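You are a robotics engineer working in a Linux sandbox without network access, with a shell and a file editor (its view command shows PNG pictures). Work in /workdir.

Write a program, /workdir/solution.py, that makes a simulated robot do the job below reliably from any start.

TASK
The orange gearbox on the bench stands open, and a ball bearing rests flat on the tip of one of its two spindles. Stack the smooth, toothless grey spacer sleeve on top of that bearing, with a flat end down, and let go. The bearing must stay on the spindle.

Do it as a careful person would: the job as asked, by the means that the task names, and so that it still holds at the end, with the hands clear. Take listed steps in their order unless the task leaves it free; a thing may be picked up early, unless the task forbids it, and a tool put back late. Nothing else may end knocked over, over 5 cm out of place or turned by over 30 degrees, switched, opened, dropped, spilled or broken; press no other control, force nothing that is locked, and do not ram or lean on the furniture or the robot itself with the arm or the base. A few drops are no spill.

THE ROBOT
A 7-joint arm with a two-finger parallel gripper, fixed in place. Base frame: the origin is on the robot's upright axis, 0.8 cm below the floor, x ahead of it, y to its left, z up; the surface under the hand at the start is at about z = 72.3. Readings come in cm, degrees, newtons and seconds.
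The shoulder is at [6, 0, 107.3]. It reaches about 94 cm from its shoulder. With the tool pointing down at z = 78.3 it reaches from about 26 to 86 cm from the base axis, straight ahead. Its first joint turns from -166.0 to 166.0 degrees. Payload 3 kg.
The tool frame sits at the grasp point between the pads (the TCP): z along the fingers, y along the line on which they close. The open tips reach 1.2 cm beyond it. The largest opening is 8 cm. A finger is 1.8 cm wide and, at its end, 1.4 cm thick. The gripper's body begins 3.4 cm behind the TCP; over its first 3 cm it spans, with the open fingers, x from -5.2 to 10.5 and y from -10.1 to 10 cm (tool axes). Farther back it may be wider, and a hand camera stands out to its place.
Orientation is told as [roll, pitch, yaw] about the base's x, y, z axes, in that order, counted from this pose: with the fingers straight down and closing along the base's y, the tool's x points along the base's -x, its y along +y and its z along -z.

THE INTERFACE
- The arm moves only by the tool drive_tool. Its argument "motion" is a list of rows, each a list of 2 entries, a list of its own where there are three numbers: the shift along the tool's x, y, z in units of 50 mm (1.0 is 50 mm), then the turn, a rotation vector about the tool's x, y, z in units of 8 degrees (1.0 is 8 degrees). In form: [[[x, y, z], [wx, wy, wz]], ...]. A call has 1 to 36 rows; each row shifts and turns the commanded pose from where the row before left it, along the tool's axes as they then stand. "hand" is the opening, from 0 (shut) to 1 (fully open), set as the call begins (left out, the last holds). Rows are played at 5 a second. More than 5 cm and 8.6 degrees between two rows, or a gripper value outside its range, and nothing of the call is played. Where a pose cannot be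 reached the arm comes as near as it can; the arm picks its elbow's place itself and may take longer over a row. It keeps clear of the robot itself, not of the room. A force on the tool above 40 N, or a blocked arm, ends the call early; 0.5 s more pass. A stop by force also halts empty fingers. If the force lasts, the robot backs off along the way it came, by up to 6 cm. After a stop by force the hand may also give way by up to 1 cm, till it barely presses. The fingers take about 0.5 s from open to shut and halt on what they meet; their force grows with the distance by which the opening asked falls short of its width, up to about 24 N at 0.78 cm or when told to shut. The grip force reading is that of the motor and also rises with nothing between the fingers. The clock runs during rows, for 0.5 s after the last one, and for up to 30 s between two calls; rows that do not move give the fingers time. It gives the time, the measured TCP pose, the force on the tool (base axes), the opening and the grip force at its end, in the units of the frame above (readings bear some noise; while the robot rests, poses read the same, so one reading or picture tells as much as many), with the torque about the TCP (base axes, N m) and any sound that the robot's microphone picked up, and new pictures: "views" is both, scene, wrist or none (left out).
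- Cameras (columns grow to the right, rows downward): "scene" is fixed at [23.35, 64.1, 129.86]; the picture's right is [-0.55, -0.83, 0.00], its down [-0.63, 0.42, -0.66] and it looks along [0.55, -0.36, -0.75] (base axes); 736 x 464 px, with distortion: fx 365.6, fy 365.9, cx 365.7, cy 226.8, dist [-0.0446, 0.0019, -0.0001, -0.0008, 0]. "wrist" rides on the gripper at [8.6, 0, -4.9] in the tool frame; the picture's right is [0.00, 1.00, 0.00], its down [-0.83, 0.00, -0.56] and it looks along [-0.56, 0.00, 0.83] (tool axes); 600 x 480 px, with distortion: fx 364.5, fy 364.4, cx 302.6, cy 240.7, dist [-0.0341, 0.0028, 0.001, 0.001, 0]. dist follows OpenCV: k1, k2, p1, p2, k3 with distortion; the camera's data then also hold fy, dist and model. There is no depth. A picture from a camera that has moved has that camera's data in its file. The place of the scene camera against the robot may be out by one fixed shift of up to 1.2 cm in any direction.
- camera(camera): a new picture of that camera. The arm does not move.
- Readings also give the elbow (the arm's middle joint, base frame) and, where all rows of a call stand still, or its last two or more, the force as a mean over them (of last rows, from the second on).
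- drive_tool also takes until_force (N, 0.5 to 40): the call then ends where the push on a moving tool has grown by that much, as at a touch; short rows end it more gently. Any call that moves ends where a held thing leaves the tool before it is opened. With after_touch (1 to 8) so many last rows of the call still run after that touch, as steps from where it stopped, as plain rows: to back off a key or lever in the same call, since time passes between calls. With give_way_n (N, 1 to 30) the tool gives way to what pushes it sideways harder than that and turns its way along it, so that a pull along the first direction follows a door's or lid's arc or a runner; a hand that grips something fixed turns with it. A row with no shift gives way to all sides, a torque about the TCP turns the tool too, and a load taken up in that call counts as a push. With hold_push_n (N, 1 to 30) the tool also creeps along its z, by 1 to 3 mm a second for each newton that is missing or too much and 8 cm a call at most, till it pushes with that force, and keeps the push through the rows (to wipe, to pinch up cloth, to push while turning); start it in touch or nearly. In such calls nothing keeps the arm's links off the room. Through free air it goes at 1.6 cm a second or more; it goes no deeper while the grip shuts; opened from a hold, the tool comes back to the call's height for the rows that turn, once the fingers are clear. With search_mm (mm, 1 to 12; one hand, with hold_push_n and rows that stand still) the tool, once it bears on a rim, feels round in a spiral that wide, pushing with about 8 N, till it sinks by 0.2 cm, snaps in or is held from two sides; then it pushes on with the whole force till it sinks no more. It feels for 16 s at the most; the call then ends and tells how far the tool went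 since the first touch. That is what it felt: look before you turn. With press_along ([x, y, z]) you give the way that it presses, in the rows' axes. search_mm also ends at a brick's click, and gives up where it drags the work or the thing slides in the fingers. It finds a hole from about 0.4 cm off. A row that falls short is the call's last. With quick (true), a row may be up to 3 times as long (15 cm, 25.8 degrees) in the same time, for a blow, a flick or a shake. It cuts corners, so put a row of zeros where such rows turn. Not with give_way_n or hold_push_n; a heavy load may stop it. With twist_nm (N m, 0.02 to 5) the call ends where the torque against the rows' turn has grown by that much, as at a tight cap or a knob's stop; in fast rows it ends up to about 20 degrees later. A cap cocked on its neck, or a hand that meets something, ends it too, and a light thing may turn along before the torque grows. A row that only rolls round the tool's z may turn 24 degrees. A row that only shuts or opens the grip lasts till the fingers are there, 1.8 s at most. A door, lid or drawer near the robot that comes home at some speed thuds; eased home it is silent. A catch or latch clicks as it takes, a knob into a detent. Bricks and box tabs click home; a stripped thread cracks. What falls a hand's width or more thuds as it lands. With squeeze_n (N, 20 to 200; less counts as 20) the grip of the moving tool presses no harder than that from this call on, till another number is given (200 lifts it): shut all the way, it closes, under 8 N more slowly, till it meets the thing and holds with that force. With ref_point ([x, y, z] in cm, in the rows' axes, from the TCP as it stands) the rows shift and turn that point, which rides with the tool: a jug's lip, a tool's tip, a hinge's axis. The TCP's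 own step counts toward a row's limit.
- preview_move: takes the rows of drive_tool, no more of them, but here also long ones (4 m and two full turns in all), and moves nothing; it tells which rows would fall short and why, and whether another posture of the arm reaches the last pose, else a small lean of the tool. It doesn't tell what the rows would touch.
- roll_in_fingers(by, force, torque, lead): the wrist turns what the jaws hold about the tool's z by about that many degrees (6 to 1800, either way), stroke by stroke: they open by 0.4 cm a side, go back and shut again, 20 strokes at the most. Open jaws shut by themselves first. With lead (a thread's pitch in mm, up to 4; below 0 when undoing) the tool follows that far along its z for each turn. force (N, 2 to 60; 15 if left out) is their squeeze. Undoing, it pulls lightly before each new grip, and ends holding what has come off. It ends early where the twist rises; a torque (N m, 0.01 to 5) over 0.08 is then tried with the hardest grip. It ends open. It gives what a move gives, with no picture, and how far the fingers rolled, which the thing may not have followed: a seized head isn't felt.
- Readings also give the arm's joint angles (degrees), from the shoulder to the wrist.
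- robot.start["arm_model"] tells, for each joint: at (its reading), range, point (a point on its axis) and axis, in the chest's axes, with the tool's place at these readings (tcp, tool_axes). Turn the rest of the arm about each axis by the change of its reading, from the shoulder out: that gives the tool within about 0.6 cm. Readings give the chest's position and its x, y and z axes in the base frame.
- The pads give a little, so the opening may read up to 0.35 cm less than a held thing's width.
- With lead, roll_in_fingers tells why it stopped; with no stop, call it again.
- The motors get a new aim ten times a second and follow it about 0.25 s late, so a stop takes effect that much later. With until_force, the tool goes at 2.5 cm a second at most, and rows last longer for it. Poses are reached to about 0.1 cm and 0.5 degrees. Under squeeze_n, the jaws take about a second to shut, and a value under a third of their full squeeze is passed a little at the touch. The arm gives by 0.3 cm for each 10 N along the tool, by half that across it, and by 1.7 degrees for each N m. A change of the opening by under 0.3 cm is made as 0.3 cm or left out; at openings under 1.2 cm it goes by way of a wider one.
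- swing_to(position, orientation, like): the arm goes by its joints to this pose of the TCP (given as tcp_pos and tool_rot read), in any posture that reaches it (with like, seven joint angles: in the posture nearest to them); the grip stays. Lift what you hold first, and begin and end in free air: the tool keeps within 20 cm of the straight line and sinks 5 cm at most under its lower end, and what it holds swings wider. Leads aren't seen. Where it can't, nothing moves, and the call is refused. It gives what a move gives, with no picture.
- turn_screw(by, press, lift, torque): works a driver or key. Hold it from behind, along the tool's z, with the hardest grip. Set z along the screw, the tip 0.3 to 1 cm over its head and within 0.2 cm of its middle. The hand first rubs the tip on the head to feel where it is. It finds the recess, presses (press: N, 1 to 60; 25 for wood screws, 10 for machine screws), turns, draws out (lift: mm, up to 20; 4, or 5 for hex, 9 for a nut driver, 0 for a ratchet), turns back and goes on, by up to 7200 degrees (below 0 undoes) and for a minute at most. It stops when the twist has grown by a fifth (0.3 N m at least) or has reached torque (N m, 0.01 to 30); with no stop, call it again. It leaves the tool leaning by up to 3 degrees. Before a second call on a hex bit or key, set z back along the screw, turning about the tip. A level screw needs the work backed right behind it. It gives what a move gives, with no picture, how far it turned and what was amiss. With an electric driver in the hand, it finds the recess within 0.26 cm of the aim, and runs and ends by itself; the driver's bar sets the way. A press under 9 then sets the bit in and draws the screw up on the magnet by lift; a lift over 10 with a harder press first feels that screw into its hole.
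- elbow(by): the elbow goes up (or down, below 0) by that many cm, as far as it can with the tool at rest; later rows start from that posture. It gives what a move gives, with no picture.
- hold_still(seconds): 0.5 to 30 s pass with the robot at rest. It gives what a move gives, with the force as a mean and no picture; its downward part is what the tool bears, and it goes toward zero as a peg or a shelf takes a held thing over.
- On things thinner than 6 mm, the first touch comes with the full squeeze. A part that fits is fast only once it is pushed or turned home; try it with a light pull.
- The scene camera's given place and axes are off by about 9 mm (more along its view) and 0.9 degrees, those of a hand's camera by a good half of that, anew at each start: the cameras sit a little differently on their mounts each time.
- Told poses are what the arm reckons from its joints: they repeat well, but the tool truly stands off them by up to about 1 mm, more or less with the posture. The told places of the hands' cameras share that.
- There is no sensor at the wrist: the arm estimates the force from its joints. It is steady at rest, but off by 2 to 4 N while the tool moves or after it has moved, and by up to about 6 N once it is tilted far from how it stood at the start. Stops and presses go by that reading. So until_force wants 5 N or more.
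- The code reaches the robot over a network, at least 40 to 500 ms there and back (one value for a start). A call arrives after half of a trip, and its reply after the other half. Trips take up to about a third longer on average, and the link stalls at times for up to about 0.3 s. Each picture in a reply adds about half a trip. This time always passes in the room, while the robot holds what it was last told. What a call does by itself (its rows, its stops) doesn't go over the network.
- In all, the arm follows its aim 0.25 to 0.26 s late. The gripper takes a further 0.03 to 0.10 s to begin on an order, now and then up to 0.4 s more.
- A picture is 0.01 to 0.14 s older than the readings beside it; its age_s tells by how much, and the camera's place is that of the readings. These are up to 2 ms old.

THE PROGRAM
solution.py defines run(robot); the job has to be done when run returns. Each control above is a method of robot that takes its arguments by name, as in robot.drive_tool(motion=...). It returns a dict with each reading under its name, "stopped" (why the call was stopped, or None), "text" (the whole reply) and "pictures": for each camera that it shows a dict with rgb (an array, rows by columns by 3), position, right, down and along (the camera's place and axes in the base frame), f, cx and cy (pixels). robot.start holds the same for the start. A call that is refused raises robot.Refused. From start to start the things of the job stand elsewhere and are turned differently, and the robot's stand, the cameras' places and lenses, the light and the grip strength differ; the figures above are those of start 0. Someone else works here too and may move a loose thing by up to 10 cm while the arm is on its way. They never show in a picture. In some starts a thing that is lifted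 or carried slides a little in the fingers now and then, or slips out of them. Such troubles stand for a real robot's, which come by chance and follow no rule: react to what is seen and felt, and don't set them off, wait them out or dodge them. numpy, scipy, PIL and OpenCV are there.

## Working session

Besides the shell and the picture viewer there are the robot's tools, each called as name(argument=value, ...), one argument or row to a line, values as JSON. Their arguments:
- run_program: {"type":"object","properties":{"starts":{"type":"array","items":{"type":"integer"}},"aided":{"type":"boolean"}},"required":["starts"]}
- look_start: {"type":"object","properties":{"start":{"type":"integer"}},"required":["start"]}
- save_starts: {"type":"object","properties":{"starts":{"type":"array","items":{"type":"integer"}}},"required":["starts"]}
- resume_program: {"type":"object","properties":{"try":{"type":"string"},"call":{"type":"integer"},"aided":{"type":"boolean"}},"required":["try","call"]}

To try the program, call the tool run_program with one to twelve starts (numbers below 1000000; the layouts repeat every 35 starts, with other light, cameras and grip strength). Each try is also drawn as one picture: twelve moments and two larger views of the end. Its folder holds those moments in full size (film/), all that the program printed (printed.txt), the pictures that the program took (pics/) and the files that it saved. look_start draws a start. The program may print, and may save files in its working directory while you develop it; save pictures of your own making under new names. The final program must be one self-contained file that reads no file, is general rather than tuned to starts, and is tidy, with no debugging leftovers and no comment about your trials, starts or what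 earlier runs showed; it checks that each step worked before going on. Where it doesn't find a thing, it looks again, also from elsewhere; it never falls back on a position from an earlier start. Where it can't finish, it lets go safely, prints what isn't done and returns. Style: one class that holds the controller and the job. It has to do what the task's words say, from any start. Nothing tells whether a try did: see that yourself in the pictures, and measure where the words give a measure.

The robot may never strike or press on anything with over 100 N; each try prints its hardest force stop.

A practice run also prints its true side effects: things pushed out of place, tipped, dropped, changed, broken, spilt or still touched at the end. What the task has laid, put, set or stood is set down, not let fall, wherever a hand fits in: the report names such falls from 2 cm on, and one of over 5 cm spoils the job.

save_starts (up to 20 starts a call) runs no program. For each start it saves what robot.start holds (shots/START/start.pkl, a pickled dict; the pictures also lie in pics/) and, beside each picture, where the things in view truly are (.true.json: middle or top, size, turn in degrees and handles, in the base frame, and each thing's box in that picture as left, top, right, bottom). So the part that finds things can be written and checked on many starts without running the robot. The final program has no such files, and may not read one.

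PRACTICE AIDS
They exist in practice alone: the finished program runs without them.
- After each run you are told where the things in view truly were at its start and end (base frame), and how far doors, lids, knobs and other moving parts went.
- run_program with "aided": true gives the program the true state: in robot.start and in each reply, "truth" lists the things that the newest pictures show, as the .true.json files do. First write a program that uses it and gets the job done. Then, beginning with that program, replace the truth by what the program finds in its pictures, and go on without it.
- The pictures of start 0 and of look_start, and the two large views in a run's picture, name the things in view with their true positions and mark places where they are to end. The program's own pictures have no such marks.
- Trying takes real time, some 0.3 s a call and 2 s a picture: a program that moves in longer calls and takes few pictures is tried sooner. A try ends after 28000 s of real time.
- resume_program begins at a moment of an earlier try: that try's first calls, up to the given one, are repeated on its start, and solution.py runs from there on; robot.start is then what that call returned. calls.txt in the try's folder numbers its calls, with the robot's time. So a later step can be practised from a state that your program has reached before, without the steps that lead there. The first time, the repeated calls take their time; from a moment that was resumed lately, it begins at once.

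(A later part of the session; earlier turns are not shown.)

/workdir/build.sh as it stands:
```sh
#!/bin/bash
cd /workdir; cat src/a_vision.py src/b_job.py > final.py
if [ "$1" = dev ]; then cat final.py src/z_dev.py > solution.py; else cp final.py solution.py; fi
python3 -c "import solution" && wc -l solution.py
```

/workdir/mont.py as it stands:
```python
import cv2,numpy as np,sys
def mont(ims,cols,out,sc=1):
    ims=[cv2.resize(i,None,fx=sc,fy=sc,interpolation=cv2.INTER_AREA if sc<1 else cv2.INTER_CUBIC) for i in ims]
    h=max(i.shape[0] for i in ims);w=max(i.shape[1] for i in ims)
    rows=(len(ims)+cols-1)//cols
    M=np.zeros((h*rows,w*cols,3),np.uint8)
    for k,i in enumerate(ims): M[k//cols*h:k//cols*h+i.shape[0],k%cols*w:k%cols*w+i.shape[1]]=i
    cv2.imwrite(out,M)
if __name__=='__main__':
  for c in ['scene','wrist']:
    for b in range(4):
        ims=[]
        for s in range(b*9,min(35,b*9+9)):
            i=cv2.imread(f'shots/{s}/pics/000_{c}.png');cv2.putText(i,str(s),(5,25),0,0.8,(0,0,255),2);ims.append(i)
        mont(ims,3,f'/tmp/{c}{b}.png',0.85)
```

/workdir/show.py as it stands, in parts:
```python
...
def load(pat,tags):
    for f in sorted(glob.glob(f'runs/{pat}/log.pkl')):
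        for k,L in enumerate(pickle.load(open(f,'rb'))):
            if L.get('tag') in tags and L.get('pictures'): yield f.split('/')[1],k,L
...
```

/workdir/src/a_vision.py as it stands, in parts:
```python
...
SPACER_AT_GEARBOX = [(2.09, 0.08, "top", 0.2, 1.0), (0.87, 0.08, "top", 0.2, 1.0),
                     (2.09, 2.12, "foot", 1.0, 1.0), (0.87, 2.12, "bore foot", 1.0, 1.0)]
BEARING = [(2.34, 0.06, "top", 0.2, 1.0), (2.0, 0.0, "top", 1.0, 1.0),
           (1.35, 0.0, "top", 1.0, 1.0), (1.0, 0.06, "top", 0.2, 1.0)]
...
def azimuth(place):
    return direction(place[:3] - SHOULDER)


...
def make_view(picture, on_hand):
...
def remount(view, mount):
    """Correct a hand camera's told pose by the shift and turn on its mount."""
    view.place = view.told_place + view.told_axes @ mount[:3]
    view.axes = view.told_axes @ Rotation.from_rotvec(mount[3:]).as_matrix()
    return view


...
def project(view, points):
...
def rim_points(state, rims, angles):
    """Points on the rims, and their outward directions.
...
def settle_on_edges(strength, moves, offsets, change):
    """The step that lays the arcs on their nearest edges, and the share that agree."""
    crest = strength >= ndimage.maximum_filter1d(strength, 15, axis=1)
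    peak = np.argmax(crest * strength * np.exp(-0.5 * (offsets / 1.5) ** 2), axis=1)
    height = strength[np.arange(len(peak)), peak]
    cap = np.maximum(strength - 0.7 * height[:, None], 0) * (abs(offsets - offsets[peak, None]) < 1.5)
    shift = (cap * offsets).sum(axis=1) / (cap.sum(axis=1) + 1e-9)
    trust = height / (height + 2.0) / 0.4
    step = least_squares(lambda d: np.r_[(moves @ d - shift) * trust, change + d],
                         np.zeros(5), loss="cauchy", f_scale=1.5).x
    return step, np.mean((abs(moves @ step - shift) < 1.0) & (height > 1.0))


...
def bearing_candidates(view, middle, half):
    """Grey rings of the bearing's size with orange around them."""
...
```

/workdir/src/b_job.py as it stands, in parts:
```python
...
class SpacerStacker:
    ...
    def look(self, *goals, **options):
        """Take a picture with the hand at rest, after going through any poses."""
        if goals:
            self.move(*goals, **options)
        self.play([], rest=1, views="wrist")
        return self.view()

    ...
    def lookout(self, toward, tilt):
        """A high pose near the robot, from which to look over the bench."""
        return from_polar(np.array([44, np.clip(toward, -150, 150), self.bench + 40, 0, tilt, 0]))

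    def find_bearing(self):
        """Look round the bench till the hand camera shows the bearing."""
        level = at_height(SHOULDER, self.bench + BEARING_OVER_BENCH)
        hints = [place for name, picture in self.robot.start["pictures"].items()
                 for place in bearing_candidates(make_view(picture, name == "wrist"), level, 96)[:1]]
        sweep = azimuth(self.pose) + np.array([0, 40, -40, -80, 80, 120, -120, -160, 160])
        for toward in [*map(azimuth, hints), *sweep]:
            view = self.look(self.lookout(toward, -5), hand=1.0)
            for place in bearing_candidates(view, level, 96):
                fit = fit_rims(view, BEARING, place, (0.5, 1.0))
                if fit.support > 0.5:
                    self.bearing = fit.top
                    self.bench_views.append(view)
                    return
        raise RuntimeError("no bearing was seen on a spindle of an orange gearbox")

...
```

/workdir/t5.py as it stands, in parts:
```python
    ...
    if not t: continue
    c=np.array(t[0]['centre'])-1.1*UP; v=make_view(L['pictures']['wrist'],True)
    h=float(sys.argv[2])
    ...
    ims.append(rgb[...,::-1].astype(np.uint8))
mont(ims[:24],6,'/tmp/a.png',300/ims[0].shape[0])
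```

```bash
cd /workdir && cat > ov.py <<'E'
import sys,pickle,glob; sys.path.insert(0,'src')
from a_vision import *
from mont import mont
def overlay(L,f,size=560,draw=True):
    v=remount(make_view(L['pictures']['wrist'],True),L['mount'])
    rims=BEARING if f['key']=='ball' else SPACER_AT_GEARBOX
    P,_=rim_points(np.r_[f['top'],f['normal'][:2]],rims,np.linspace(0,6.283,60)[None]); px=project(v,P).reshape(-1,2)
    c=(px.max(0)+px.min(0))/2; h=np.ptp(px,axis=0).max()*.6; s=size/2/h
    im=cv2.warpAffine(v.rgb[...,::-1].astype(np.uint8),np.array([[s,0,size/2-s*c[0]],[0,s,size/2-s*c[1]]]),(size,size),flags=cv2.INTER_CUBIC)
    if draw:
        for p in (px-c)*s+size/2: cv2.circle(im,(int(p[0]*16),int(p[1]*16)),16,(0,255,0),-1,cv2.LINE_AA,4)
    return im
if __name__=='__main__':
    ims=[]
    for d in sorted(glob.glob('runs/'+sys.argv[1])):
        LOG=pickle.load(open(d+'/log.pkl','rb')); seen=set()
        for f in pickle.load(open(d+'/fits.pkl','rb')):
            if eval(sys.argv[2],dict(f,np=np)) and (f['k'],f['key']) not in seen:
                seen.add((f['k'],f['key'])); im=overlay(LOG[f['k']],f,int(sys.argv[4]) if len(sys.argv)>4 else 560)
                cv2.putText(im,f"{d[14:]} {f['k']} {f['who'][-12:]} {f['sup']:.2f}",(3,15),0,.5,(0,0,255),1); ims.append(im)
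    mont(ims,int(sys.argv[3]),'/tmp/a.png')
E
python3 ov.py '009_start0' "key=='spacer' and 'lower' not in who or who=='stack'" 3
```

```text
(no output)
```

View /tmp/a.png

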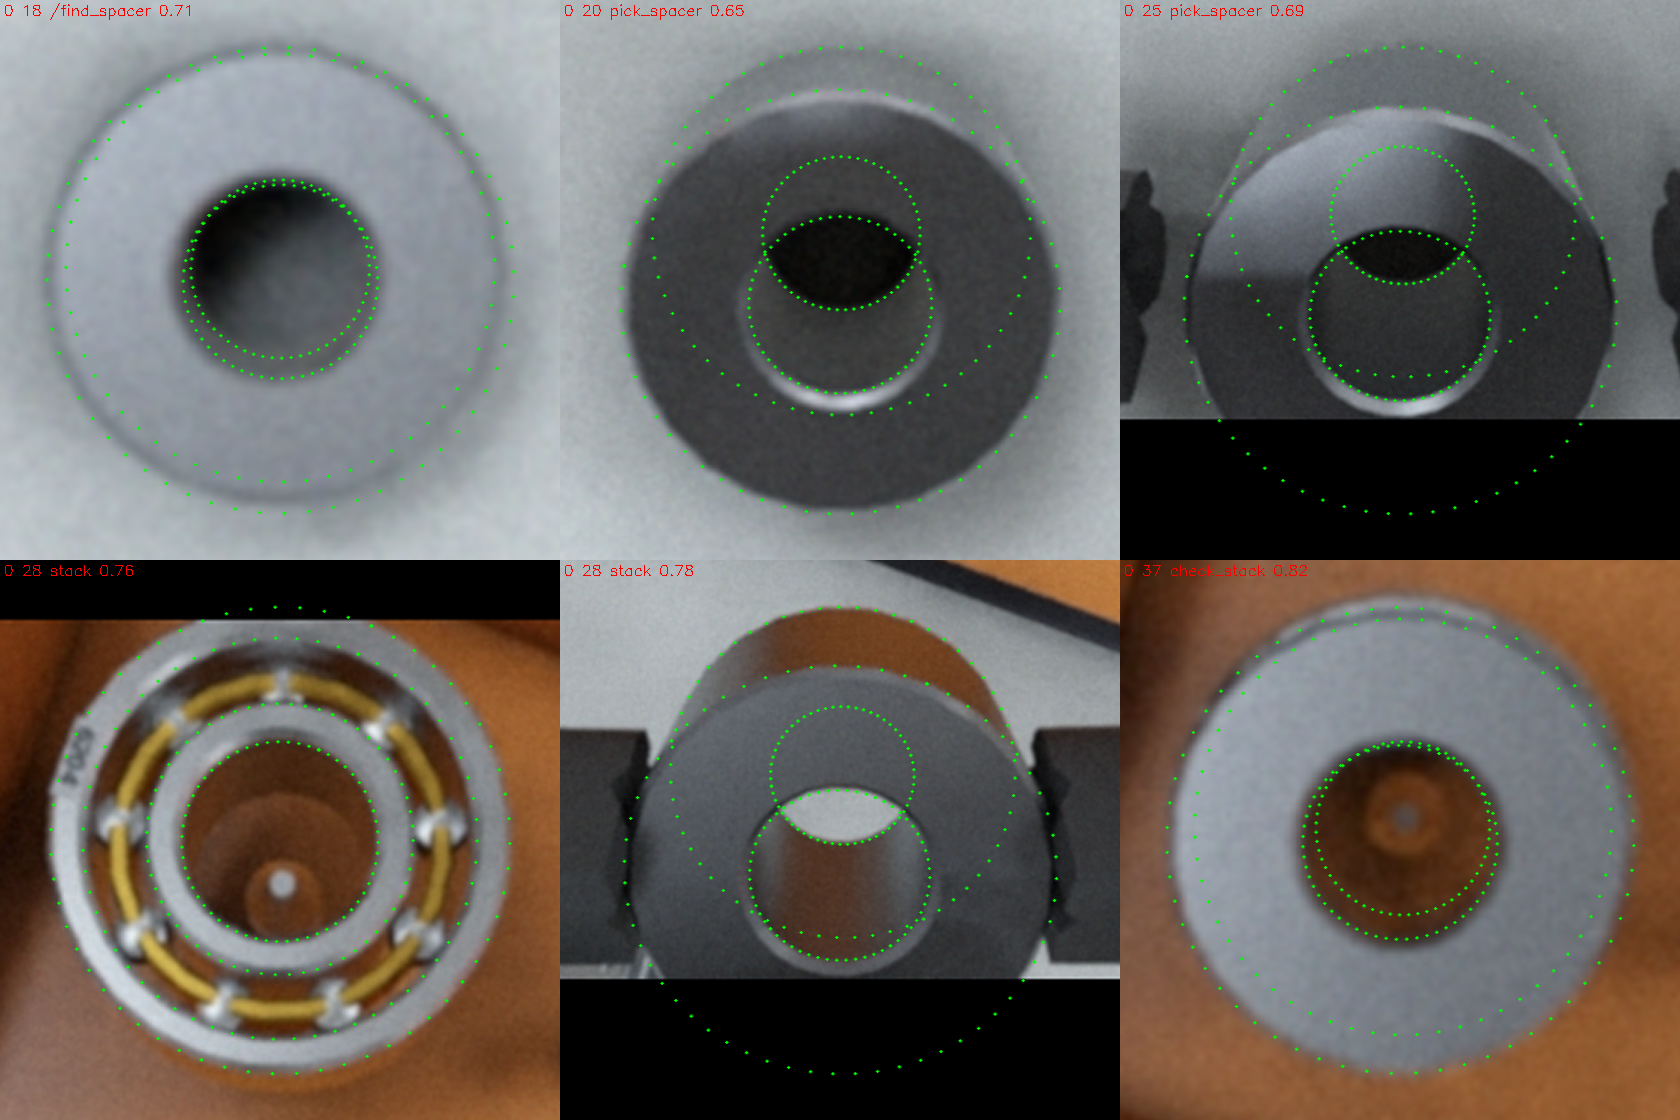

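```bash
cd /workdir && cat > ed.py <<'E'
def sub(path,*pairs):
    p='/workdir/src/'+path; s=open(p).read()
    for a,b in zip(pairs[::2],pairs[1::2]):
        if isinstance(a,tuple):
            i=s.index(a[0]); j=s.index(a[1],i); s=s[:i]+b+s[j:]
        else:
            assert s.count(a)==1,(s.count(a),a); s=s.replace(a,b)
    open(p,'w').write(s)
E
python3 - <<'E'
from ed import sub
sub('a_vision.py','shift) < 1.0) & (height','shift) < 1.5) & (height')
sub('b_job.py','np.clip(toward, -150, 150)','np.clip(toward, -115, 115)',
('        sweep = azimuth(self.pose)','        raise RuntimeError("no bearing was seen'),
'''        sweep = azimuth(self.pose) + np.array([0, 45, 90, -45, -90, -135, 135])
        for toward in [*map(azimuth, hints), *sweep]:
            for _ in range(2):
                view = self.look(self.lookout(toward, -10), hand=1.0)
                found = bearing_candidates(view, level, 96)
                if not found:
                    break
                toward = azimuth(found[0])
                if abs(toward - azimuth(self.pose)) < 8:
                    self.bearing = found[0]
                    self.bench_views.append(view)
                    return
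''')
E
./build.sh dev
cat > summ.py <<'E'
import sys,pickle,glob,numpy as np,re
for d in sorted(glob.glob('runs/'+sys.argv[1]),key=lambda d:(d[:8],int(d.split('start')[1]))):
    F=pickle.load(open(d+'/fits.pkl','rb')); txt=open(d+'/printed.txt').read()
    msgs=[l.strip()[:60].replace('The spacer ','').split(';')[0] for l in txt.splitlines() if re.match('[A-Z]',l)]
    print(d[5:],'SHORT'*('SHORT' in txt),msgs)
    b=[f for f in F if f['key']=='ball']; s=[f for f in F if 'pick' in f['who']]
    if b and s: print('   ball sup min %.2f'%min(f['sup'] for f in b),b[-1]['err'],'pick sup min %.2f'%min(f['sup'] for f in s),s[-1]['err'])
    st={}
    for f in F:
        if f['key']=='spacer' and 'stack' in f['who'] and (f['k'] not in st or f['sup']>st[f['k']]['sup']): st[f['k']]=f
    for f in st.values():
        if 'lower' not in f['who'] or np.linalg.norm(f['moved'])>.06 or f['sup']<.75: print('    ',f['k'],f['who'][-14:],'%.2f'%f['sup'],f['moved'].round(2),np.degrees(f['normal'][:2]).round(1),f['err'])
E
```

```text
795 solution.py
```

run_program(
  starts=[1,2,8,9,13,30],
  aided=true,
)

```text
start 1: the program ran to its end; ended at 300 s after 133 calls; force stops 1, the hardest at 91 N; side effects: spacer tipped; picture: runs/010_start1/film.png
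truly, at the start (base frame, cm): twenty-two millimetre bearing spacer middle [31.6, 51.5, 73.6], turned 29.0 degrees; ball bearing middle [77.1, 36.5, 79.2], turned 175.0 degrees; reducer pinion middle [39.6, 37.7, 73.7], turned 175.0 degrees; parts tray middle [39.6, 37.7, 73.7], turned -95.0 degrees; new spur gear middle [35.9, 20.0, 73.4], turned 175.0 degrees; twenty-four-tooth timing pulley middle [36.0, 9.9, 73.4], turned 175.0 degrees; sockets drawer middle [41.8, 38.1, 60.9], slid to 0.0 (shut 0.0, open 33.6); shaft coupling middle [35.2, 1.0, 74.4], turned 175.0 degrees
truly, at the end (base frame, cm): twenty-two millimetre bearing spacer middle [67.9, 30.3, 74.3], turned 106.0 degrees; ball bearing middle [77.1, 36.5, 79.2], turned 175.0 degrees; click wrench setting dial middle [85.2, 54.4, 94.1], turned to 0.0 degrees (shut 0.0, open 120.0); reducer pinion middle [39.6, 37.7, 73.7], turned 175.0 degrees; parts tray middle [39.6, 37.7, 73.7], turned -95.0 degrees; click wrench middle [84.4, 56.4, 95.8], turned to -0.0 degrees (shut 0.0, open 32.0); reducer cover middle [96.2, 36.6, 74.2], turned -95.0 degrees; wiping cloth middle [93.2, 13.4, 72.5], its own corners [[87.7, 22.4, 72.5], [84.4, 8.8, 72.4], [98.3, 4.6, 72.5], [101.9, 18.8, 72.7]], 100% lying open; new spur gear middle [35.9, 20.0, 73.4], turned 175.0 degrees; belt pluck button middle [72.0, -3.4, 74.7], slid to -0.0 (shut 0.0, open 0.4); sockets drawer middle [41.8, 38.1, 60.9], slid to 0.0 (shut 0.0, open 33.6); twenty-four-tooth timing pulley middle [36.0, 9.9, 73.4], turned 175.0 degrees; thumb screw middle [99.6, 52.0, 73.7], turned 171.0 degrees
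truly, parts that move: sockets drawer slides from 0 (shut) to 336 (open) mm: 0 at the start, 0 to 0 on the way, 0 at the end; belt pluck button slides from 0 (shut) to 4 (open) mm: -0 at the start, -0 to -0 on the way, -0 at the end; click wrench setting dial turns from 0 (shut) to 120 (open) degrees: 0 at the start, 0 to 0 on the way, 0 at the end; click wrench turns from 0 (shut) to 32 (open) degrees: -0 at the start, -0 to -0 on the way, -0 at the end; fingers drawer slides from 0 (shut) to 336 (open) mm: 0 at the start, 0 to 0 on the way, 0 at the end

start 2: the program ran to its end; ended at 81 s after 38 calls; force stops 0; side effects: none; picture: runs/010_start2/film.png
truly, at the start (base frame, cm): twenty-two millimetre bearing spacer middle [39.8, 23.1, 72.7], turned -100.0 degrees; ball bearing middle [74.0, 52.0, 78.4], turned -175.0 degrees; new spur gear middle [50.1, 29.7, 72.6], turned -175.0 degrees; twenty-four-tooth timing pulley middle [52.0, 19.8, 72.6], turned -175.0 degrees; reducer pinion middle [50.6, 47.8, 72.9], turned -175.0 degrees; parts tray middle [50.6, 47.8, 72.8], turned -85.0 degrees; shaft coupling middle [52.7, 10.9, 73.6], turned -175.0 degrees; sockets drawer middle [39.0, 47.4, 60.0], slid to 0.0 (shut 0.0, open 33.6)
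truly, at the end (base frame, cm): twenty-two millimetre bearing spacer middle [74.0, 52.0, 80.2], turned -20.0 degrees; ball bearing middle [74.0, 52.0, 78.4], turned -175.0 degrees; click wrench setting dial middle [78.9, 71.1, 93.2], turned to 0.0 degrees (shut 0.0, open 120.0); reducer pinion middle [50.6, 47.8, 72.9], turned -175.0 degrees; parts tray middle [50.6, 47.8, 72.8], turned -85.0 degrees; click wrench middle [77.8, 72.8, 94.9], turned to -0.0 degrees (shut 0.0, open 32.0); new spur gear middle [50.1, 29.7, 72.6], turned -175.0 degrees; reducer cover middle [92.8, 55.4, 73.3], turned -85.0 degrees; twenty-four-tooth timing pulley middle [52.0, 19.8, 72.6], turned -175.0 degrees; wiping cloth middle [93.9, 32.1, 71.7], its own corners [[86.9, 40.0, 71.7], [86.1, 25.9, 71.6], [100.5, 24.3, 71.7], [101.5, 38.9, 71.8]], 100% lying open; belt pluck button middle [75.9, 11.8, 73.8], slid to -0.0 (shut 0.0, open 0.4); thumb screw middle [93.5, 71.2, 72.8], turned -179.0 degrees; shaft coupling middle [52.7, 10.9, 73.6], turned -175.0 degrees; sockets drawer middle [39.0, 47.4, 60.0], slid to 0.0 (shut 0.0, open 33.6)
truly, parts that move: sockets drawer slides from 0 (shut) to 336 (open) mm: 0 at the start, 0 to 0 on the way, 0 at the end; click wrench setting dial turns from 0 (shut) to 120 (open) degrees: 0 at the start, 0 to 0 on the way, 0 at the end; click wrench turns from 0 (shut) to 32 (open) degrees: -0 at the start, -0 to -0 on the way, -0 at the end; fingers drawer slides from 0 (shut) to 336 (open) mm: 0 at the start, 0 to 0 on the way, 0 at the end; belt pluck button slides from 0 (shut) to 4 (open) mm: -0 at the start, -0 to -0 on the way, -0 at the end

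start 8: the program ran to its end; ended at 159 s after 83 calls; force stops 0; side effects: none; picture: runs/010_start8/film.png
truly, at the start (base frame, cm): twenty-two millimetre bearing spacer middle [49.9, 32.8, 73.1], turned 34.0 degrees; ball bearing middle [23.6, 75.9, 78.8], turned -90.0 degrees; new spur gear middle [43.8, 49.6, 73.0], turned -90.0 degrees; twenty-four-tooth timing pulley middle [53.8, 50.6, 73.0], turned -90.0 degrees; shaft coupling middle [62.8, 50.6, 74.0], turned -90.0 degrees
truly, at the end (base frame, cm): twenty-two millimetre bearing spacer middle [23.6, 76.0, 80.6], turned 101.0 degrees; ball bearing middle [23.6, 75.9, 78.8], turned -90.0 degrees; reducer pinion middle [25.8, 51.6, 73.3], turned -90.0 degrees; parts tray middle [25.8, 51.6, 73.2], turned 0.0 degrees; reducer cover middle [21.9, 94.9, 73.7], turned 0.0 degrees; new spur gear middle [43.8, 49.6, 73.0], turned -90.0 degrees; twenty-four-tooth timing pulley middle [53.8, 50.6, 73.0], turned -90.0 degrees; wiping cloth middle [45.2, 94.0, 72.1], its own corners [[36.7, 87.8, 72.1], [50.7, 85.7, 72.0], [53.6, 99.9, 72.1], [39.1, 102.2, 72.3]], 100% lying open; sockets drawer middle [25.2, 40.6, 60.4], slid to 0.0 (shut 0.0, open 33.6)
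truly, parts that move: click wrench turns from 0 (shut) to 32 (open) degrees: -0 at the start, -0 to -0 on the way, -0 at the end; click wrench setting dial turns from 0 (shut) to 120 (open) degrees: 0 at the start, 0 to 0 on the way, 0 at the end; belt pluck button slides from 0 (shut) to 4 (open) mm: -0 at the start, -0 to -0 on the way, -0 at the end; sockets drawer slides from 0 (shut) to 336 (open) mm: 0 at the start, 0 to 0 on the way, 0 at the end; fingers drawer slides from 0 (shut) to 336 (open) mm: 0 at the start, 0 to 0 on the way, 0 at the end; screws drawer slides from 0 (shut) to 336 (open) mm: 0 at the start, 0 to 0 on the way, 0 at the end; flanges drawer slides from 0 (shut) to 336 (open) mm: 0 at the start, 0 to 0 on the way, 0 at the end

start 9: the program ran to its end; ended at 75 s after 38 calls; force stops 0; side effects: none; picture: runs/010_start9/film.png
truly, at the start (base frame, cm): twenty-two millimetre bearing spacer middle [46.6, 36.9, 73.3], turned 38.0 degrees; ball bearing middle [79.6, 43.7, 79.0], turned 177.0 degrees; twenty-four-tooth timing pulley middle [57.7, 8.3, 73.2], turned 177.0 degrees; new spur gear middle [57.2, 18.4, 73.2], turned 177.0 degrees; shaft coupling middle [57.2, -0.7, 74.2], turned 177.0 degrees; gripper finger middle [55.2, -7.3, 74.0], turned -91.0 degrees; gripper finger middle [60.5, -7.5, 74.0], turned -93.0 degrees; reducer pinion middle [60.2, 36.2, 73.5], turned 177.0 degrees; parts tray middle [60.2, 36.2, 73.5], turned -93.0 degrees; belt pluck button middle [76.0, 3.6, 74.5], slid to -0.0 (shut 0.0, open 0.4); encoder battery middle [56.0, -20.9, 74.7], turned -86.0 degrees
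truly, at the end (base frame, cm): twenty-two millimetre bearing spacer middle [79.6, 43.7, 80.8], turned 141.0 degrees; ball bearing middle [79.6, 43.7, 79.0], turned 177.0 degrees; reducer pinion middle [60.2, 36.2, 73.5], turned 177.0 degrees; parts tray middle [60.2, 36.2, 73.5], turned -93.0 degrees; click wrench setting dial middle [87.1, 61.9, 93.9], turned to 0.0 degrees (shut 0.0, open 120.0); click wrench middle [86.2, 63.8, 95.6], turned to -0.0 degrees (shut 0.0, open 32.0); new spur gear middle [57.2, 18.4, 73.2], turned 177.0 degrees; reducer cover middle [98.7, 44.5, 74.0], turned -93.0 degrees; wiping cloth middle [96.6, 21.2, 72.3], its own corners [[90.8, 30.0, 72.3], [88.0, 16.2, 72.2], [102.0, 12.6, 72.3], [105.0, 26.9, 72.5]], 100% lying open; twenty-four-tooth timing pulley middle [57.7, 8.3, 73.2], turned 177.0 degrees; belt pluck button middle [76.0, 3.6, 74.5], slid to -0.0 (shut 0.0, open 0.4); thumb screw middle [101.6, 60.0, 73.5], turned 173.0 degrees; sockets drawer middle [44.3, 44.0, 60.6], slid to 0.0 (shut 0.0, open 33.6)
truly, parts that move: belt pluck button slides from 0 (shut) to 4 (open) mm: -0 at the start, -0 to -0 on the way, -0 at the end; click wrench setting dial turns from 0 (shut) to 120 (open) degrees: 0 at the start, 0 to 0 on the way, 0 at the end; click wrench turns from 0 (shut) to 32 (open) degrees: -0 at the start, -0 to -0 on the way, -0 at the end; sockets drawer slides from 0 (shut) to 336 (open) mm: 0 at the start, 0 to 0 on the way, 0 at the end; fingers drawer slides from 0 (shut) to 336 (open) mm: 0 at the start, 0 to 0 on the way, 0 at the end

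start 13: the program ran to its end; ended at 134 s after 70 calls; force stops 0; side effects: none; picture: runs/010_start13/film.png
truly, at the start (base frame, cm): twenty-two millimetre bearing spacer middle [36.4, 12.5, 72.4], turned -110.0 degrees; ball bearing middle [78.7, 31.0, 78.1], turned 179.0 degrees; shaft coupling middle [58.2, -13.3, 73.3], turned 179.0 degrees; twenty-four-tooth timing pulley middle [58.3, -4.3, 72.3], turned 179.0 degrees; gripper finger middle [56.5, -21.0, 73.1], turned -89.0 degrees; new spur gear middle [57.4, 5.7, 72.3], turned 179.0 degrees; gripper finger middle [61.8, -21.0, 73.1], turned -91.0 degrees; encoder battery middle [57.9, -34.6, 73.8], turned -83.0 degrees; belt pluck button middle [76.8, -9.2, 73.5], slid to -0.0 (shut 0.0, open 0.4); encoder battery middle [57.8, -40.0, 73.8], turned -102.0 degrees; screws drawer middle [42.8, -26.9, 59.7], slid to 0.0 (shut 0.0, open 33.6); reducer pinion middle [59.6, 23.7, 72.6], turned 179.0 degrees; parts tray middle [59.6, 23.7, 72.6], turned -91.0 degrees
truly, at the end (base frame, cm): twenty-two millimetre bearing spacer middle [78.7, 31.0, 79.9], turned -28.0 degrees; ball bearing middle [78.7, 31.0, 78.1], turned 179.0 degrees; reducer pinion middle [59.6, 23.7, 72.6], turned 179.0 degrees; parts tray middle [59.6, 23.7, 72.6], turned -91.0 degrees; click wrench middle [84.4, 51.3, 94.7], turned to -0.0 degrees (shut 0.0, open 32.0); new spur gear middle [57.4, 5.7, 72.3], turned 179.0 degrees; reducer cover middle [97.7, 32.6, 73.1], turned -91.0 degrees; wiping cloth middle [96.6, 9.2, 71.4], its own corners [[90.4, 17.8, 71.4], [88.2, 3.9, 71.3], [102.4, 0.8, 71.4], [104.8, 15.3, 71.6]], 100% lying open; twenty-four-tooth timing pulley middle [58.3, -4.3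, 72.3], turned 179.0 degrees; thumb screw middle [99.9, 48.2, 72.5], turned 176.0 degrees; belt pluck button middle [76.8, -9.2, 73.5], slid to -0.0 (shut 0.0, open 0.4); sockets drawer middle [43.3, 29.7, 59.7], slid to 0.0 (shut 0.0, open 33.6)
truly, parts that move: belt pluck button slides from 0 (shut) to 4 (open) mm: -0 at the start, -0 to -0 on the way, -0 at the end; screws drawer slides from 0 (shut) to 336 (open) mm: 0 at the start, 0 to 0 on the way, 0 at the end; click wrench turns from 0 (shut) to 32 (open) degrees: -0 at the start, -0 to -0 on the way, -0 at the end; sockets drawer slides from 0 (shut) to 336 (open) mm: 0 at the start, 0 to 0 on the way, 0 at the end; fingers drawer slides from 0 (shut) to 336 (open) mm: 0 at the start, 0 to 0 on the way, 0 at the end

start 30: the program ran to its end; ended at 80 s after 40 calls; force stops 0; side effects: none; picture: runs/010_start30/film.png
truly, at the start (base frame, cm): twenty-two millimetre bearing spacer middle [35.2, 47.7, 72.4], turned 71.0 degrees; shaft coupling middle [58.8, 6.4, 73.3], turned -180.0 degrees; twenty-four-tooth timing pulley middle [58.7, 15.4, 72.3], turned -180.0 degrees; gripper finger middle [60.6, -6.6, 73.1], turned -88.0 degrees; gripper finger middle [65.9, -6.5, 73.1], turned -90.0 degrees; new spur gear middle [57.7, 25.4, 72.3], turned -180.0 degrees; encoder battery middle [62.2, -20.2, 73.8], turned -82.0 degrees; belt pluck button middle [80.6, 5.6, 73.5], slid to -0.0 (shut 0.0, open 0.4); encoder battery middle [62.2, -25.5, 73.8], turned -101.0 degrees; tension carriage middle [87.2, -2.7, 74.6], slid to 0.0 (shut -0.4, open 0.4)
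truly, at the end (base frame, cm): twenty-two millimetre bearing spacer middle [81.8, 45.8, 79.9], turned 149.0 degrees; ball bearing middle [81.8, 45.8, 78.1], turned -179.0 degrees; reducer pinion middle [59.5, 43.4, 72.6], turned -180.0 degrees; parts tray middle [59.5, 43.4, 72.6], turned -90.0 degrees; new spur gear middle [57.7, 25.4, 72.3], turned -180.0 degrees; reducer cover middle [100.8, 47.7, 73.1], turned -90.0 degrees; wiping cloth middle [100.1, 24.4, 71.4], its own corners [[93.8, 32.8, 71.4], [91.8, 18.9, 71.3], [106.0, 16.1, 71.4], [108.2, 30.6, 71.6]], 100% lying open; sockets drawer middle [46.5, 43.9, 59.7], slid to 0.0 (shut 0.0, open 33.6)
truly, parts that move: belt pluck button slides from 0 (shut) to 4 (open) mm: -0 at the start, -0 to -0 on the way, -0 at the end; tension carriage slides from -4 (shut) to 4 (open) mm: 0 at the start, 0 to 0 on the way, 0 at the end; click wrench turns from 0 (shut) to 32 (open) degrees: -0 at the start, -0 to -0 on the way, -0 at the end; sockets drawer slides from 0 (shut) to 336 (open) mm: 0 at the start, 0 to 0 on the way, 0 at the end; fingers drawer slides from 0 (shut) to 336 (open) mm: 0 at the start, 0 to 0 on the way, 0 at the end
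```

```bash
cd /workdir && python3 summ.py '010*'; cut -c1-170 runs/010_start1/printed.txt | sed 's/ *$//' | grep -v '/look 1 ' | grep -v 'fit ' | awk '$1>60 || /^[A-Z]/' | grep -v 'pick_spacer' | cut -c1-175 | head -70
```

```text
010_start1  ['is no longer where it was', 'has slipped out of the fingers', 'has slipped out of the fingers', 'has slid too far in the fingers', 'has slipped out of the fingers', 'has slipped out of the fingers', 'is no longer where it was', 'is no longer where it was', 'is no longer where it was', 'is no longer where it was', 'is no longer where it was', 'Not done: the spacer is not stacked on the bearing, because ']
   ball sup min 0.96 [-0.04, 0.03, -0.02, 0] pick sup min 0.29 [-0.56, 0.0, -1.45, 153]
     66 stack 0.87 [ 0.03 -0.   -0.88] [0.8 0.5] [-0.02, -0.05, 0.04, 1]
010_start2 SHORT ['Done: the spacer stands on the bearing, and the hand is clea']
   ball sup min 0.88 [-0.01, 0.03, -0.19, 0] pick sup min 0.73 [0.06, 0.02, -0.06, 0]
     28 stack 0.91 [-0.1  -0.04 -0.06] [ 0.2 -0. ] [-0.06, 0.04, -0.02, 1]
     37 check_stack 1.00 [ 0.05 -0.01  0.23] [-0. -0.] [0.04, 0.02, 0.03, 0]
010_start8  ['has slipped out of the fingers', 'has slipped out of the fingers', 'has slipped out of the fingers', 'Done: the spacer stands on the bearing, and the hand is clea']
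   ball sup min 0.85 [0.04, 0.06, -0.16, 0] pick sup min 0.82 [-0.09, 0.05, -0.16, 0]
     73 stack 1.00 [0.06 0.02 0.03] [ 0.5 -0.2] [-0.0, 0.03, -0.12, 0]
     82 check_stack 0.88 [-0.04  0.09  0.16] [-0. -0.] [0.01, 0.05, 0.0, 0]
010_start9 SHORT ['Done: the spacer stands on the bearing, and the hand is clea']
   ball sup min 0.95 [0.13, 0.13, -0.45, 0] pick sup min 0.78 [0.04, -0.2, -0.32, 0]
     28 stack 0.95 [0.03 0.07 0.02] [-0.3 -0.3] [0.11, 0.16, -0.4, 0]
     37 check_stack 0.85 [-0.01  0.08  0.26] [-0. -0.] [0.12, 0.2, -0.18, 0]
010_start13  ['is not between the fingers', 'has slipped out of the fingers', 'Done: the spacer stands on the bearing, and the hand is clea']
   ball sup min 0.89 [-0.12, -0.05, -0.13, 0] pick sup min 0.14 [-0.03, -0.02, -0.03, 0]
     60 stack 0.93 [-0.07 -0.03 -0.09] [ 0.1 -0.1] [-0.17, -0.04, -0.13, 0]
     62 r_onto_bearing 1.00 [0.03 0.01 0.07] [0.  0.4] [-0.15, 0.0, -0.07, 0]
     65 r_onto_bearing 1.00 [0.04 0.01 0.07] [ 0.1 -0.1] [-0.05, -0.04, -0.04, 0]
     69 check_stack 0.93 [0.09 0.06 0.26] [-0.  0.] [-0.03, 0.01, 0.13, 0]
010_start30 SHORT ['Done: the spacer stands on the bearing, and the hand is clea']
   ball sup min 0.86 [0.29, -0.05, -0.26, 0] pick sup min 0.83 [0.03, -0.25, -0.05, 0]
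     30 stack 0.97 [ 0.09 -0.16 -0.05] [0.4 0.2] [0.27, -0.08, -0.14, 0]
     39 check_stack 0.82 [-0.03  0.03  0.37] [-0. -0.] [0.25, -0.02, 0.11, 0]
The spacer is no longer where it was; looking again.
63.4 look/move 8 [39.24, 49.31, 90.13] [0.1, 30.4, -124.2] F [-0.11, -0.67, 1.27] gap 8.0
67.9 look/move 9 [41.23, 51.96, 79.37] [-0.1, 30.0, -105.3] F [-0.27, -0.11, 2.31] gap 5.59
79.0 look/move 3 [41.26, 52.2, 74.38] [-0.1, 30.0, -105.3] F [0.36, -0.55, 0.59] gap 5.59
85.0 carry/move 22 [45.79, 52.29, 78.36] [-0.1, 30.1, -110.3] F [0.2, -1.1, 2.3] gap 0.0 stopped in row 6: the held thing left the tool; the commanded pose is
The spacer has slipped out of the fingers; looking for it.
87.0 empty_hand 3 [45.81, 52.28, 78.38] [-0.1, 30.1, -110.2] F [0.4, -1.13, 2.64] gap 5.59
89.3 empty_hand/move 7 [45.77, 52.27, 87.35] [-0.1, 30.1, -110.2] F [-1.87, 0.81, 0.95] gap 5.59
91.9 look/move 7 [43.83, 49.63, 90.1] [-0.2, 30.0, -127.5] F [1.26, 0.28, 1.03] gap 8.0
95.6 look/move 6 [39.2, 49.56, 90.0] [0.1, 29.9, -123.7] F [0.32, -1.28, 0.69] gap 8.0
100.2 look/move 9 [40.9, 52.51, 79.35] [0.3, 30.0, -108.5] F [1.57, 0.48, 2.45] gap 5.59
111.4 look/move 3 [40.9, 52.44, 74.39] [0.4, 29.9, -108.4] F [-0.99, 0.12, 1.08] gap 5.59
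117.2 carry/move 23 [44.64, 52.52, 78.33] [-0.3, 29.6, -112.1] F [0.0, 0.5, 1.7] gap 0.0 stopped in row 5: the held thing left the tool; the commanded pose is
The spacer has slipped out of the fingers; looking for it.
119.2 empty_hand 3 [44.68, 52.5, 78.34] [-0.3, 29.7, -112.2] F [0.48, -0.3, 1.91] gap 5.61
121.6 empty_hand/move 7 [44.65, 52.54, 87.36] [-0.3, 29.7, -112.2] F [0.71, 0.05, 1.85] gap 5.61
124.2 look/move 7 [42.69, 49.79, 90.07] [-0.1, 30.0, -126.2] F [0.79, 0.68, 1.61] gap 8.0
127.8 look/move 6 [38.91, 49.54, 90.08] [-0.2, 30.0, -124.0] F [0.65, -0.06, 3.1] gap 8.0
132.4 look/move 9 [40.74, 52.23, 79.31] [0.4, 29.8, -105.4] F [0.54, -1.12, 1.35] gap 5.59
143.6 look/move 3 [40.63, 52.32, 74.37] [-0.1, 30.0, -105.7] F [-0.26, -0.93, 1.55] gap 5.59
153.2 carry/move 23 [69.19, 32.48, 83.66] [0.1, 30.1, -152.6] F [0.96, -1.72, 0.45] gap 4.14
The spacer has slid too far in the fingers; taking it anew.
158.4 carry/move 8 [62.11, 30.5, 82.21] [-0.1, 30.0, -151.7] F [1.82, -0.41, 0.22] gap 4.14
160.6 empty_hand/move 6 [62.07, 30.49, 76.37] [0.2, 30.1, -151.2] F [0.55, -0.55, 0.7] gap 4.14
163.3 empty_hand/touch_down 17 [62.1, 30.48, 75.2] [0.1, 30.3, -151.2] F [-0.3, -0.9, 2.4] gap 4.14 stopped in row 9: the force on the tool changed by as much as was aske
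165.0 empty_hand/touch_down 12 [62.13, 30.53, 75.19] [0.0, 30.1, -151.3] F [-0.5, 0.2, 0.9] gap 4.14 stopped in row 3: the force on the tool changed by as much as was ask
166.8 empty_hand 3 [62.07, 30.45, 75.2] [0.0, 30.1, -151.3] F [-0.25, 0.32, 1.32] gap 5.64
169.6 empty_hand/move 9 [62.08, 30.52, 87.43] [0.0, 30.1, -151.3] F [1.11, -0.64, 1.56] gap 5.64
171.9 look/move 6 [59.25, 28.86, 89.98] [0.2, 29.8, -151.7] F [1.78, -0.19, 1.73] gap 8.0
176.5 look/move 9 [62.11, 30.65, 79.33] [-0.4, 30.2, -132.9] F [1.74, 0.44, 2.51] gap 5.59
187.7 look/move 3 [62.18, 30.51, 74.38] [0.0, 29.9, -133.1] F [-0.03, 0.68, 1.23] gap 5.59
194.5 carry/move 12 [67.42, 32.54, 83.57] [-0.4, 30.0, -152.2] F [-0.1, -0.4, 4.1] gap 0.0 stopped in row 10: the held thing left the tool; the commanded pose is
The spacer has slipped out of the fingers; looking for it.
196.5 empty_hand 3 [67.45, 32.51, 83.53] [-0.3, 30.0, -152.0] F [-0.75, -0.48, 3.83] gap 5.61
198.3 empty_hand/move 4 [67.41, 32.53, 87.46] [-0.3, 30.0, -152.0] F [-0.45, -1.47, 2.16] gap 5.61
200.6 look/move 6 [64.45, 30.9, 90.04] [-0.1, 29.9, -152.4] F [0.7, -0.75, 1.19] gap 8.0
205.3 look/move 10 [66.53, 31.4, 78.54] [0.0, 30.1, -176.1] F [1.64, 0.19, 1.71] gap 5.59
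216.4 look/move 3 [66.54, 31.33, 74.34] [0.1, 29.6, -176.1] F [1.58, 0.43, 1.67] gap 5.59
222.2 carry/move 10 [67.05, 31.51, 83.59] [0.3, 29.7, -171.3] F [1.4, -0.3, 1.8] gap 0.0 stopped in row 5: the held thing left the tool; the commanded pose is
The spacer has slipped out of the fingers; looking for it.
224.0 empty_hand 3 [67.04, 31.44, 83.62] [0.1, 29.8, -171.5] F [0.82, 0.67, 2.88] gap 5.59
225.8 empty_hand/move 4 [67.04, 31.47, 87.36] [0.1, 29.8, -171.5] F [0.91, 0.93, 1.32] gap 5.59
228.3 look/move 7 [64.1, 30.02, 90.11] [0.1, 29.9, -152.6] F [1.39, 0.63, 1.93] gap 8.0
233.1 look/move 10 [67.36, 30.17, 77.73] [0.2, 29.9, -169.9] F [1.43, -0.54, 1.55] gap 5.59
The spacer is no longer where it was; looking again.
236.1 empty_hand 3 [67.36, 30.16, 77.75] [0.2, 29.9, -169.9] F [1.44, -0.78, 1.54] gap 5.59
238.5 empty_hand/move 7 [67.36, 30.15, 87.41] [0.2, 30.0, -170.3] F [1.76, 0.15, 1.87] gap 5.59
241.1 look/move 7 [64.44, 28.59, 90.05] [0.0, 30.1, -153.8] F [1.63, -0.45, 0.97] gap 8.0
245.8 look/move 10 [67.18, 30.34, 77.86] [-0.3, 29.8, -170.4] F [1.32, 0.29, 1.99] gap 5.59
The spacer is no longer where it was; looking again.
248.9 empty_hand 3 [67.18, 30.34, 77.87] [-0.3, 29.8, -170.4] F [1.47, 0.01, 2.0] gap 5.59
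251.3 empty_hand/move 7 [67.17, 30.38, 87.32] [-0.3, 29.8, -170.4] F [-0.44, -0.87, 1.34] gap 5.59
253.9 look/move 7 [64.23, 28.88, 90.05] [0.2, 30.2, -153.8] F [2.09, 0.46, 1.53] gap 8.0
258.5 look/move 9 [67.28, 30.22, 77.78] [0.2, 29.8, -164.9] F [0.75, -0.38, 1.79] gap 5.59
The spacer is no longer where it was; looking again.
261.6 empty_hand 3 [67.28, 30.22, 77.78] [0.2, 29.8, -164.9] F [0.85, -0.33, 2.08] gap 5.59
263.9 empty_hand/move 7 [67.28, 30.26, 87.39] [0.2, 29.8, -164.9] F [0.67, -2.11, 2.07] gap 5.59
266.3 look/move 6 [64.3, 28.7, 90.04] [0.0, 30.3, -154.1] F [1.09, 1.75, 1.04] gap 8.0
270.8 look/move 9 [67.27, 30.24, 77.72] [-0.3, 29.8, -165.2] F [0.14, -1.28, 2.71] gap 5.59
The spacer is no longer where it was; looking again.
273.9 empty_hand 3 [67.27, 30.24, 77.73] [-0.3, 29.8, -165.2] F [0.07, -1.29, 2.91] gap 5.59
276.3 empty_hand/move 7 [67.28, 30.31, 87.42] [-0.3, 29.8, -165.2] F [0.73, 0.38, 1.37] gap 5.59
278.7 look/move 6 [64.29, 28.77, 90.01] [0.3, 30.2, -153.9] F [1.13, -1.05, 2.5] gap 8.0
283.4 look/move 10 [67.25, 30.29, 77.74] [0.1, 29.7, -169.8] F [0.51, -0.91, 1.01] gap 5.59
The spacer is no longer where it was; looking again.
286.5 empty_hand 3 [67.25, 30.29, 77.75] [0.1, 29.7, -169.8] F [0.19, -1.44, 0.71] gap 5.59
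288.9 empty_hand/move 7 [67.23, 30.25, 87.37] [0.1, 29.7, -169.8] F [0.81, 0.32, 2.12] gap 5.59
291.4 look/move 7 [64.23, 28.82, 90.15] [0.1, 30.1, -154.0] F [0.78, -1.63, 0.72] gap 8.0
295.8 look/move 9 [67.38, 30.37, 79.47] [-0.1, 29.8, -150.1] F [2.4, -1.2, 2.9] gap 5.59 stopped in row 8: the force on the tool passed its limit at 91 N (the
297.4 let_go_safely/empty_hand 3 [67.39, 30.35, 79.46] [-0.2, 29.7, -150.1] F [1.53, -0.78, 2.92] gap 5.59
```

```bash
cd /workdir && grep -h SHORT runs/010*/printed.txt | cut -c1-150; grep -A1 -B3 'not between' runs/010_start13/printed.txt | cut -c1-170; python3 - <<'E'
import pickle,cv2
from mont import mont
L=pickle.load(open('runs/010_start1/log.pkl','rb'))
ims=[]
for k,l in enumerate(L):
    if l.get('stopped') and ('limit' in l['stopped'] or k<30): print(l['stopped'])
    if l.get('pictures') and l['clock']>200 and 'wrist' in l['pictures']:
        ims.append(l['pictures']['wrist']['rgb'][...,::-1])
import glob
f=sorted(glob.glob('runs/010_start1/film/*')); print(f)
mont(ims[:5]+[cv2.resize(cv2.imread(f[-1]),(600,480))],3,'/tmp/a.png')
E
```

```text
20.8 look/move 15 [71.8, 47.2, 94.81] [0.2, -2.8, 79.8] F [1.3, -0.1, -0.3] gap 8.0  SHORT
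22.8 look/move 23 [71.66, 47.09, 94.81] [0.0, -2.6, 81.3] F [1.6, 0.0, 0.5] gap 8.0  SHORT
22.2 look/move 15 [76.55, 41.0, 94.72] [-0.1, -4.0, 49.6] F [-0.2, -1.1, -0.9] gap 8.0  SHORT
23.9 look/move 26 [76.44, 41.0, 94.69] [0.2, -3.6, 51.3] F [-0.8, 0.1, -0.7] gap 8.0  SHORT
25.7 look/move 26 [76.26, 40.9, 94.4] [-0.1, -2.9, 54.8] F [0.1, -0.3, -0.3] gap 8.0  SHORT
27.4 look/move 25 [76.26, 40.89, 94.28] [-0.1, -2.9, 55.8] F [0.3, -0.6, 0.5] gap 8.0  SHORT
19.2 look/move 15 [76.88, 39.65, 94.82] [0.0, -3.2, 65.8] F [1.8, -0.6, 0.2] gap 8.0  SHORT
20.9 look/move 24 [76.65, 39.72, 94.83] [-0.3, -2.6, 69.5] F [1.7, -1.1, -0.2] gap 8.0  SHORT
23.0 look/move 23 [75.97, 39.5, 93.6] [-0.4, 0.5, 83.0] F [1.9, -0.7, -0.2] gap 8.0  SHORT
24.7 look/move 21 [75.93, 39.52, 93.25] [-0.5, 1.2, 86.2] F [1.9, -0.5, 0.8] gap 8.0  SHORT
56.8 look/move 3 [36.28, 12.48, 73.2] [-0.4, 30.2, 117.3] F [-0.09, -1.13, -0.19] gap 5.6  
57.6 pick_spacer/look 1 [36.28, 12.48, 73.2] [-0.4, 30.2, 117.3] F [-0.19, -1.0, -0.28] gap 5.6  
    fit pick_spacer spacer sup 0.14 moved [ 0.02 -0.21 -0.06] lean [-0.  0.] ERR [0.69, -9.29, -0.06, 0]
The spacer is not between the fingers; looking again.
58.9 empty_hand 3 [36.29, 12.48, 73.2] [-0.4, 30.2, 117.3] F [-0.19, -0.99, -0.26] gap 5.6  
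stopped in row 8: the force on the tool passed its limit at 91 N (the readings are from after the stop); the commanded pose is now the measured one
['runs/010_start1/film/00_0s.png', 'runs/010_start1/film/01_20s.png', 'runs/010_start1/film/02_47s.png', 'runs/010_start1/film/03_65s.png', 'runs/010_start1/film/04_82s.png', 'runs/010_start1/film/05_101s.png', 'runs/010_start1/film/06_129s.png', 'runs/010_start1/film/07_153s.png', 'runs/010_start1/film/08_184s.png', 'runs/010_start1/film/09_216s.png', 'runs/010_start1/film/10_267s.png', 'runs/010_start1/film/11_300s.png']
```

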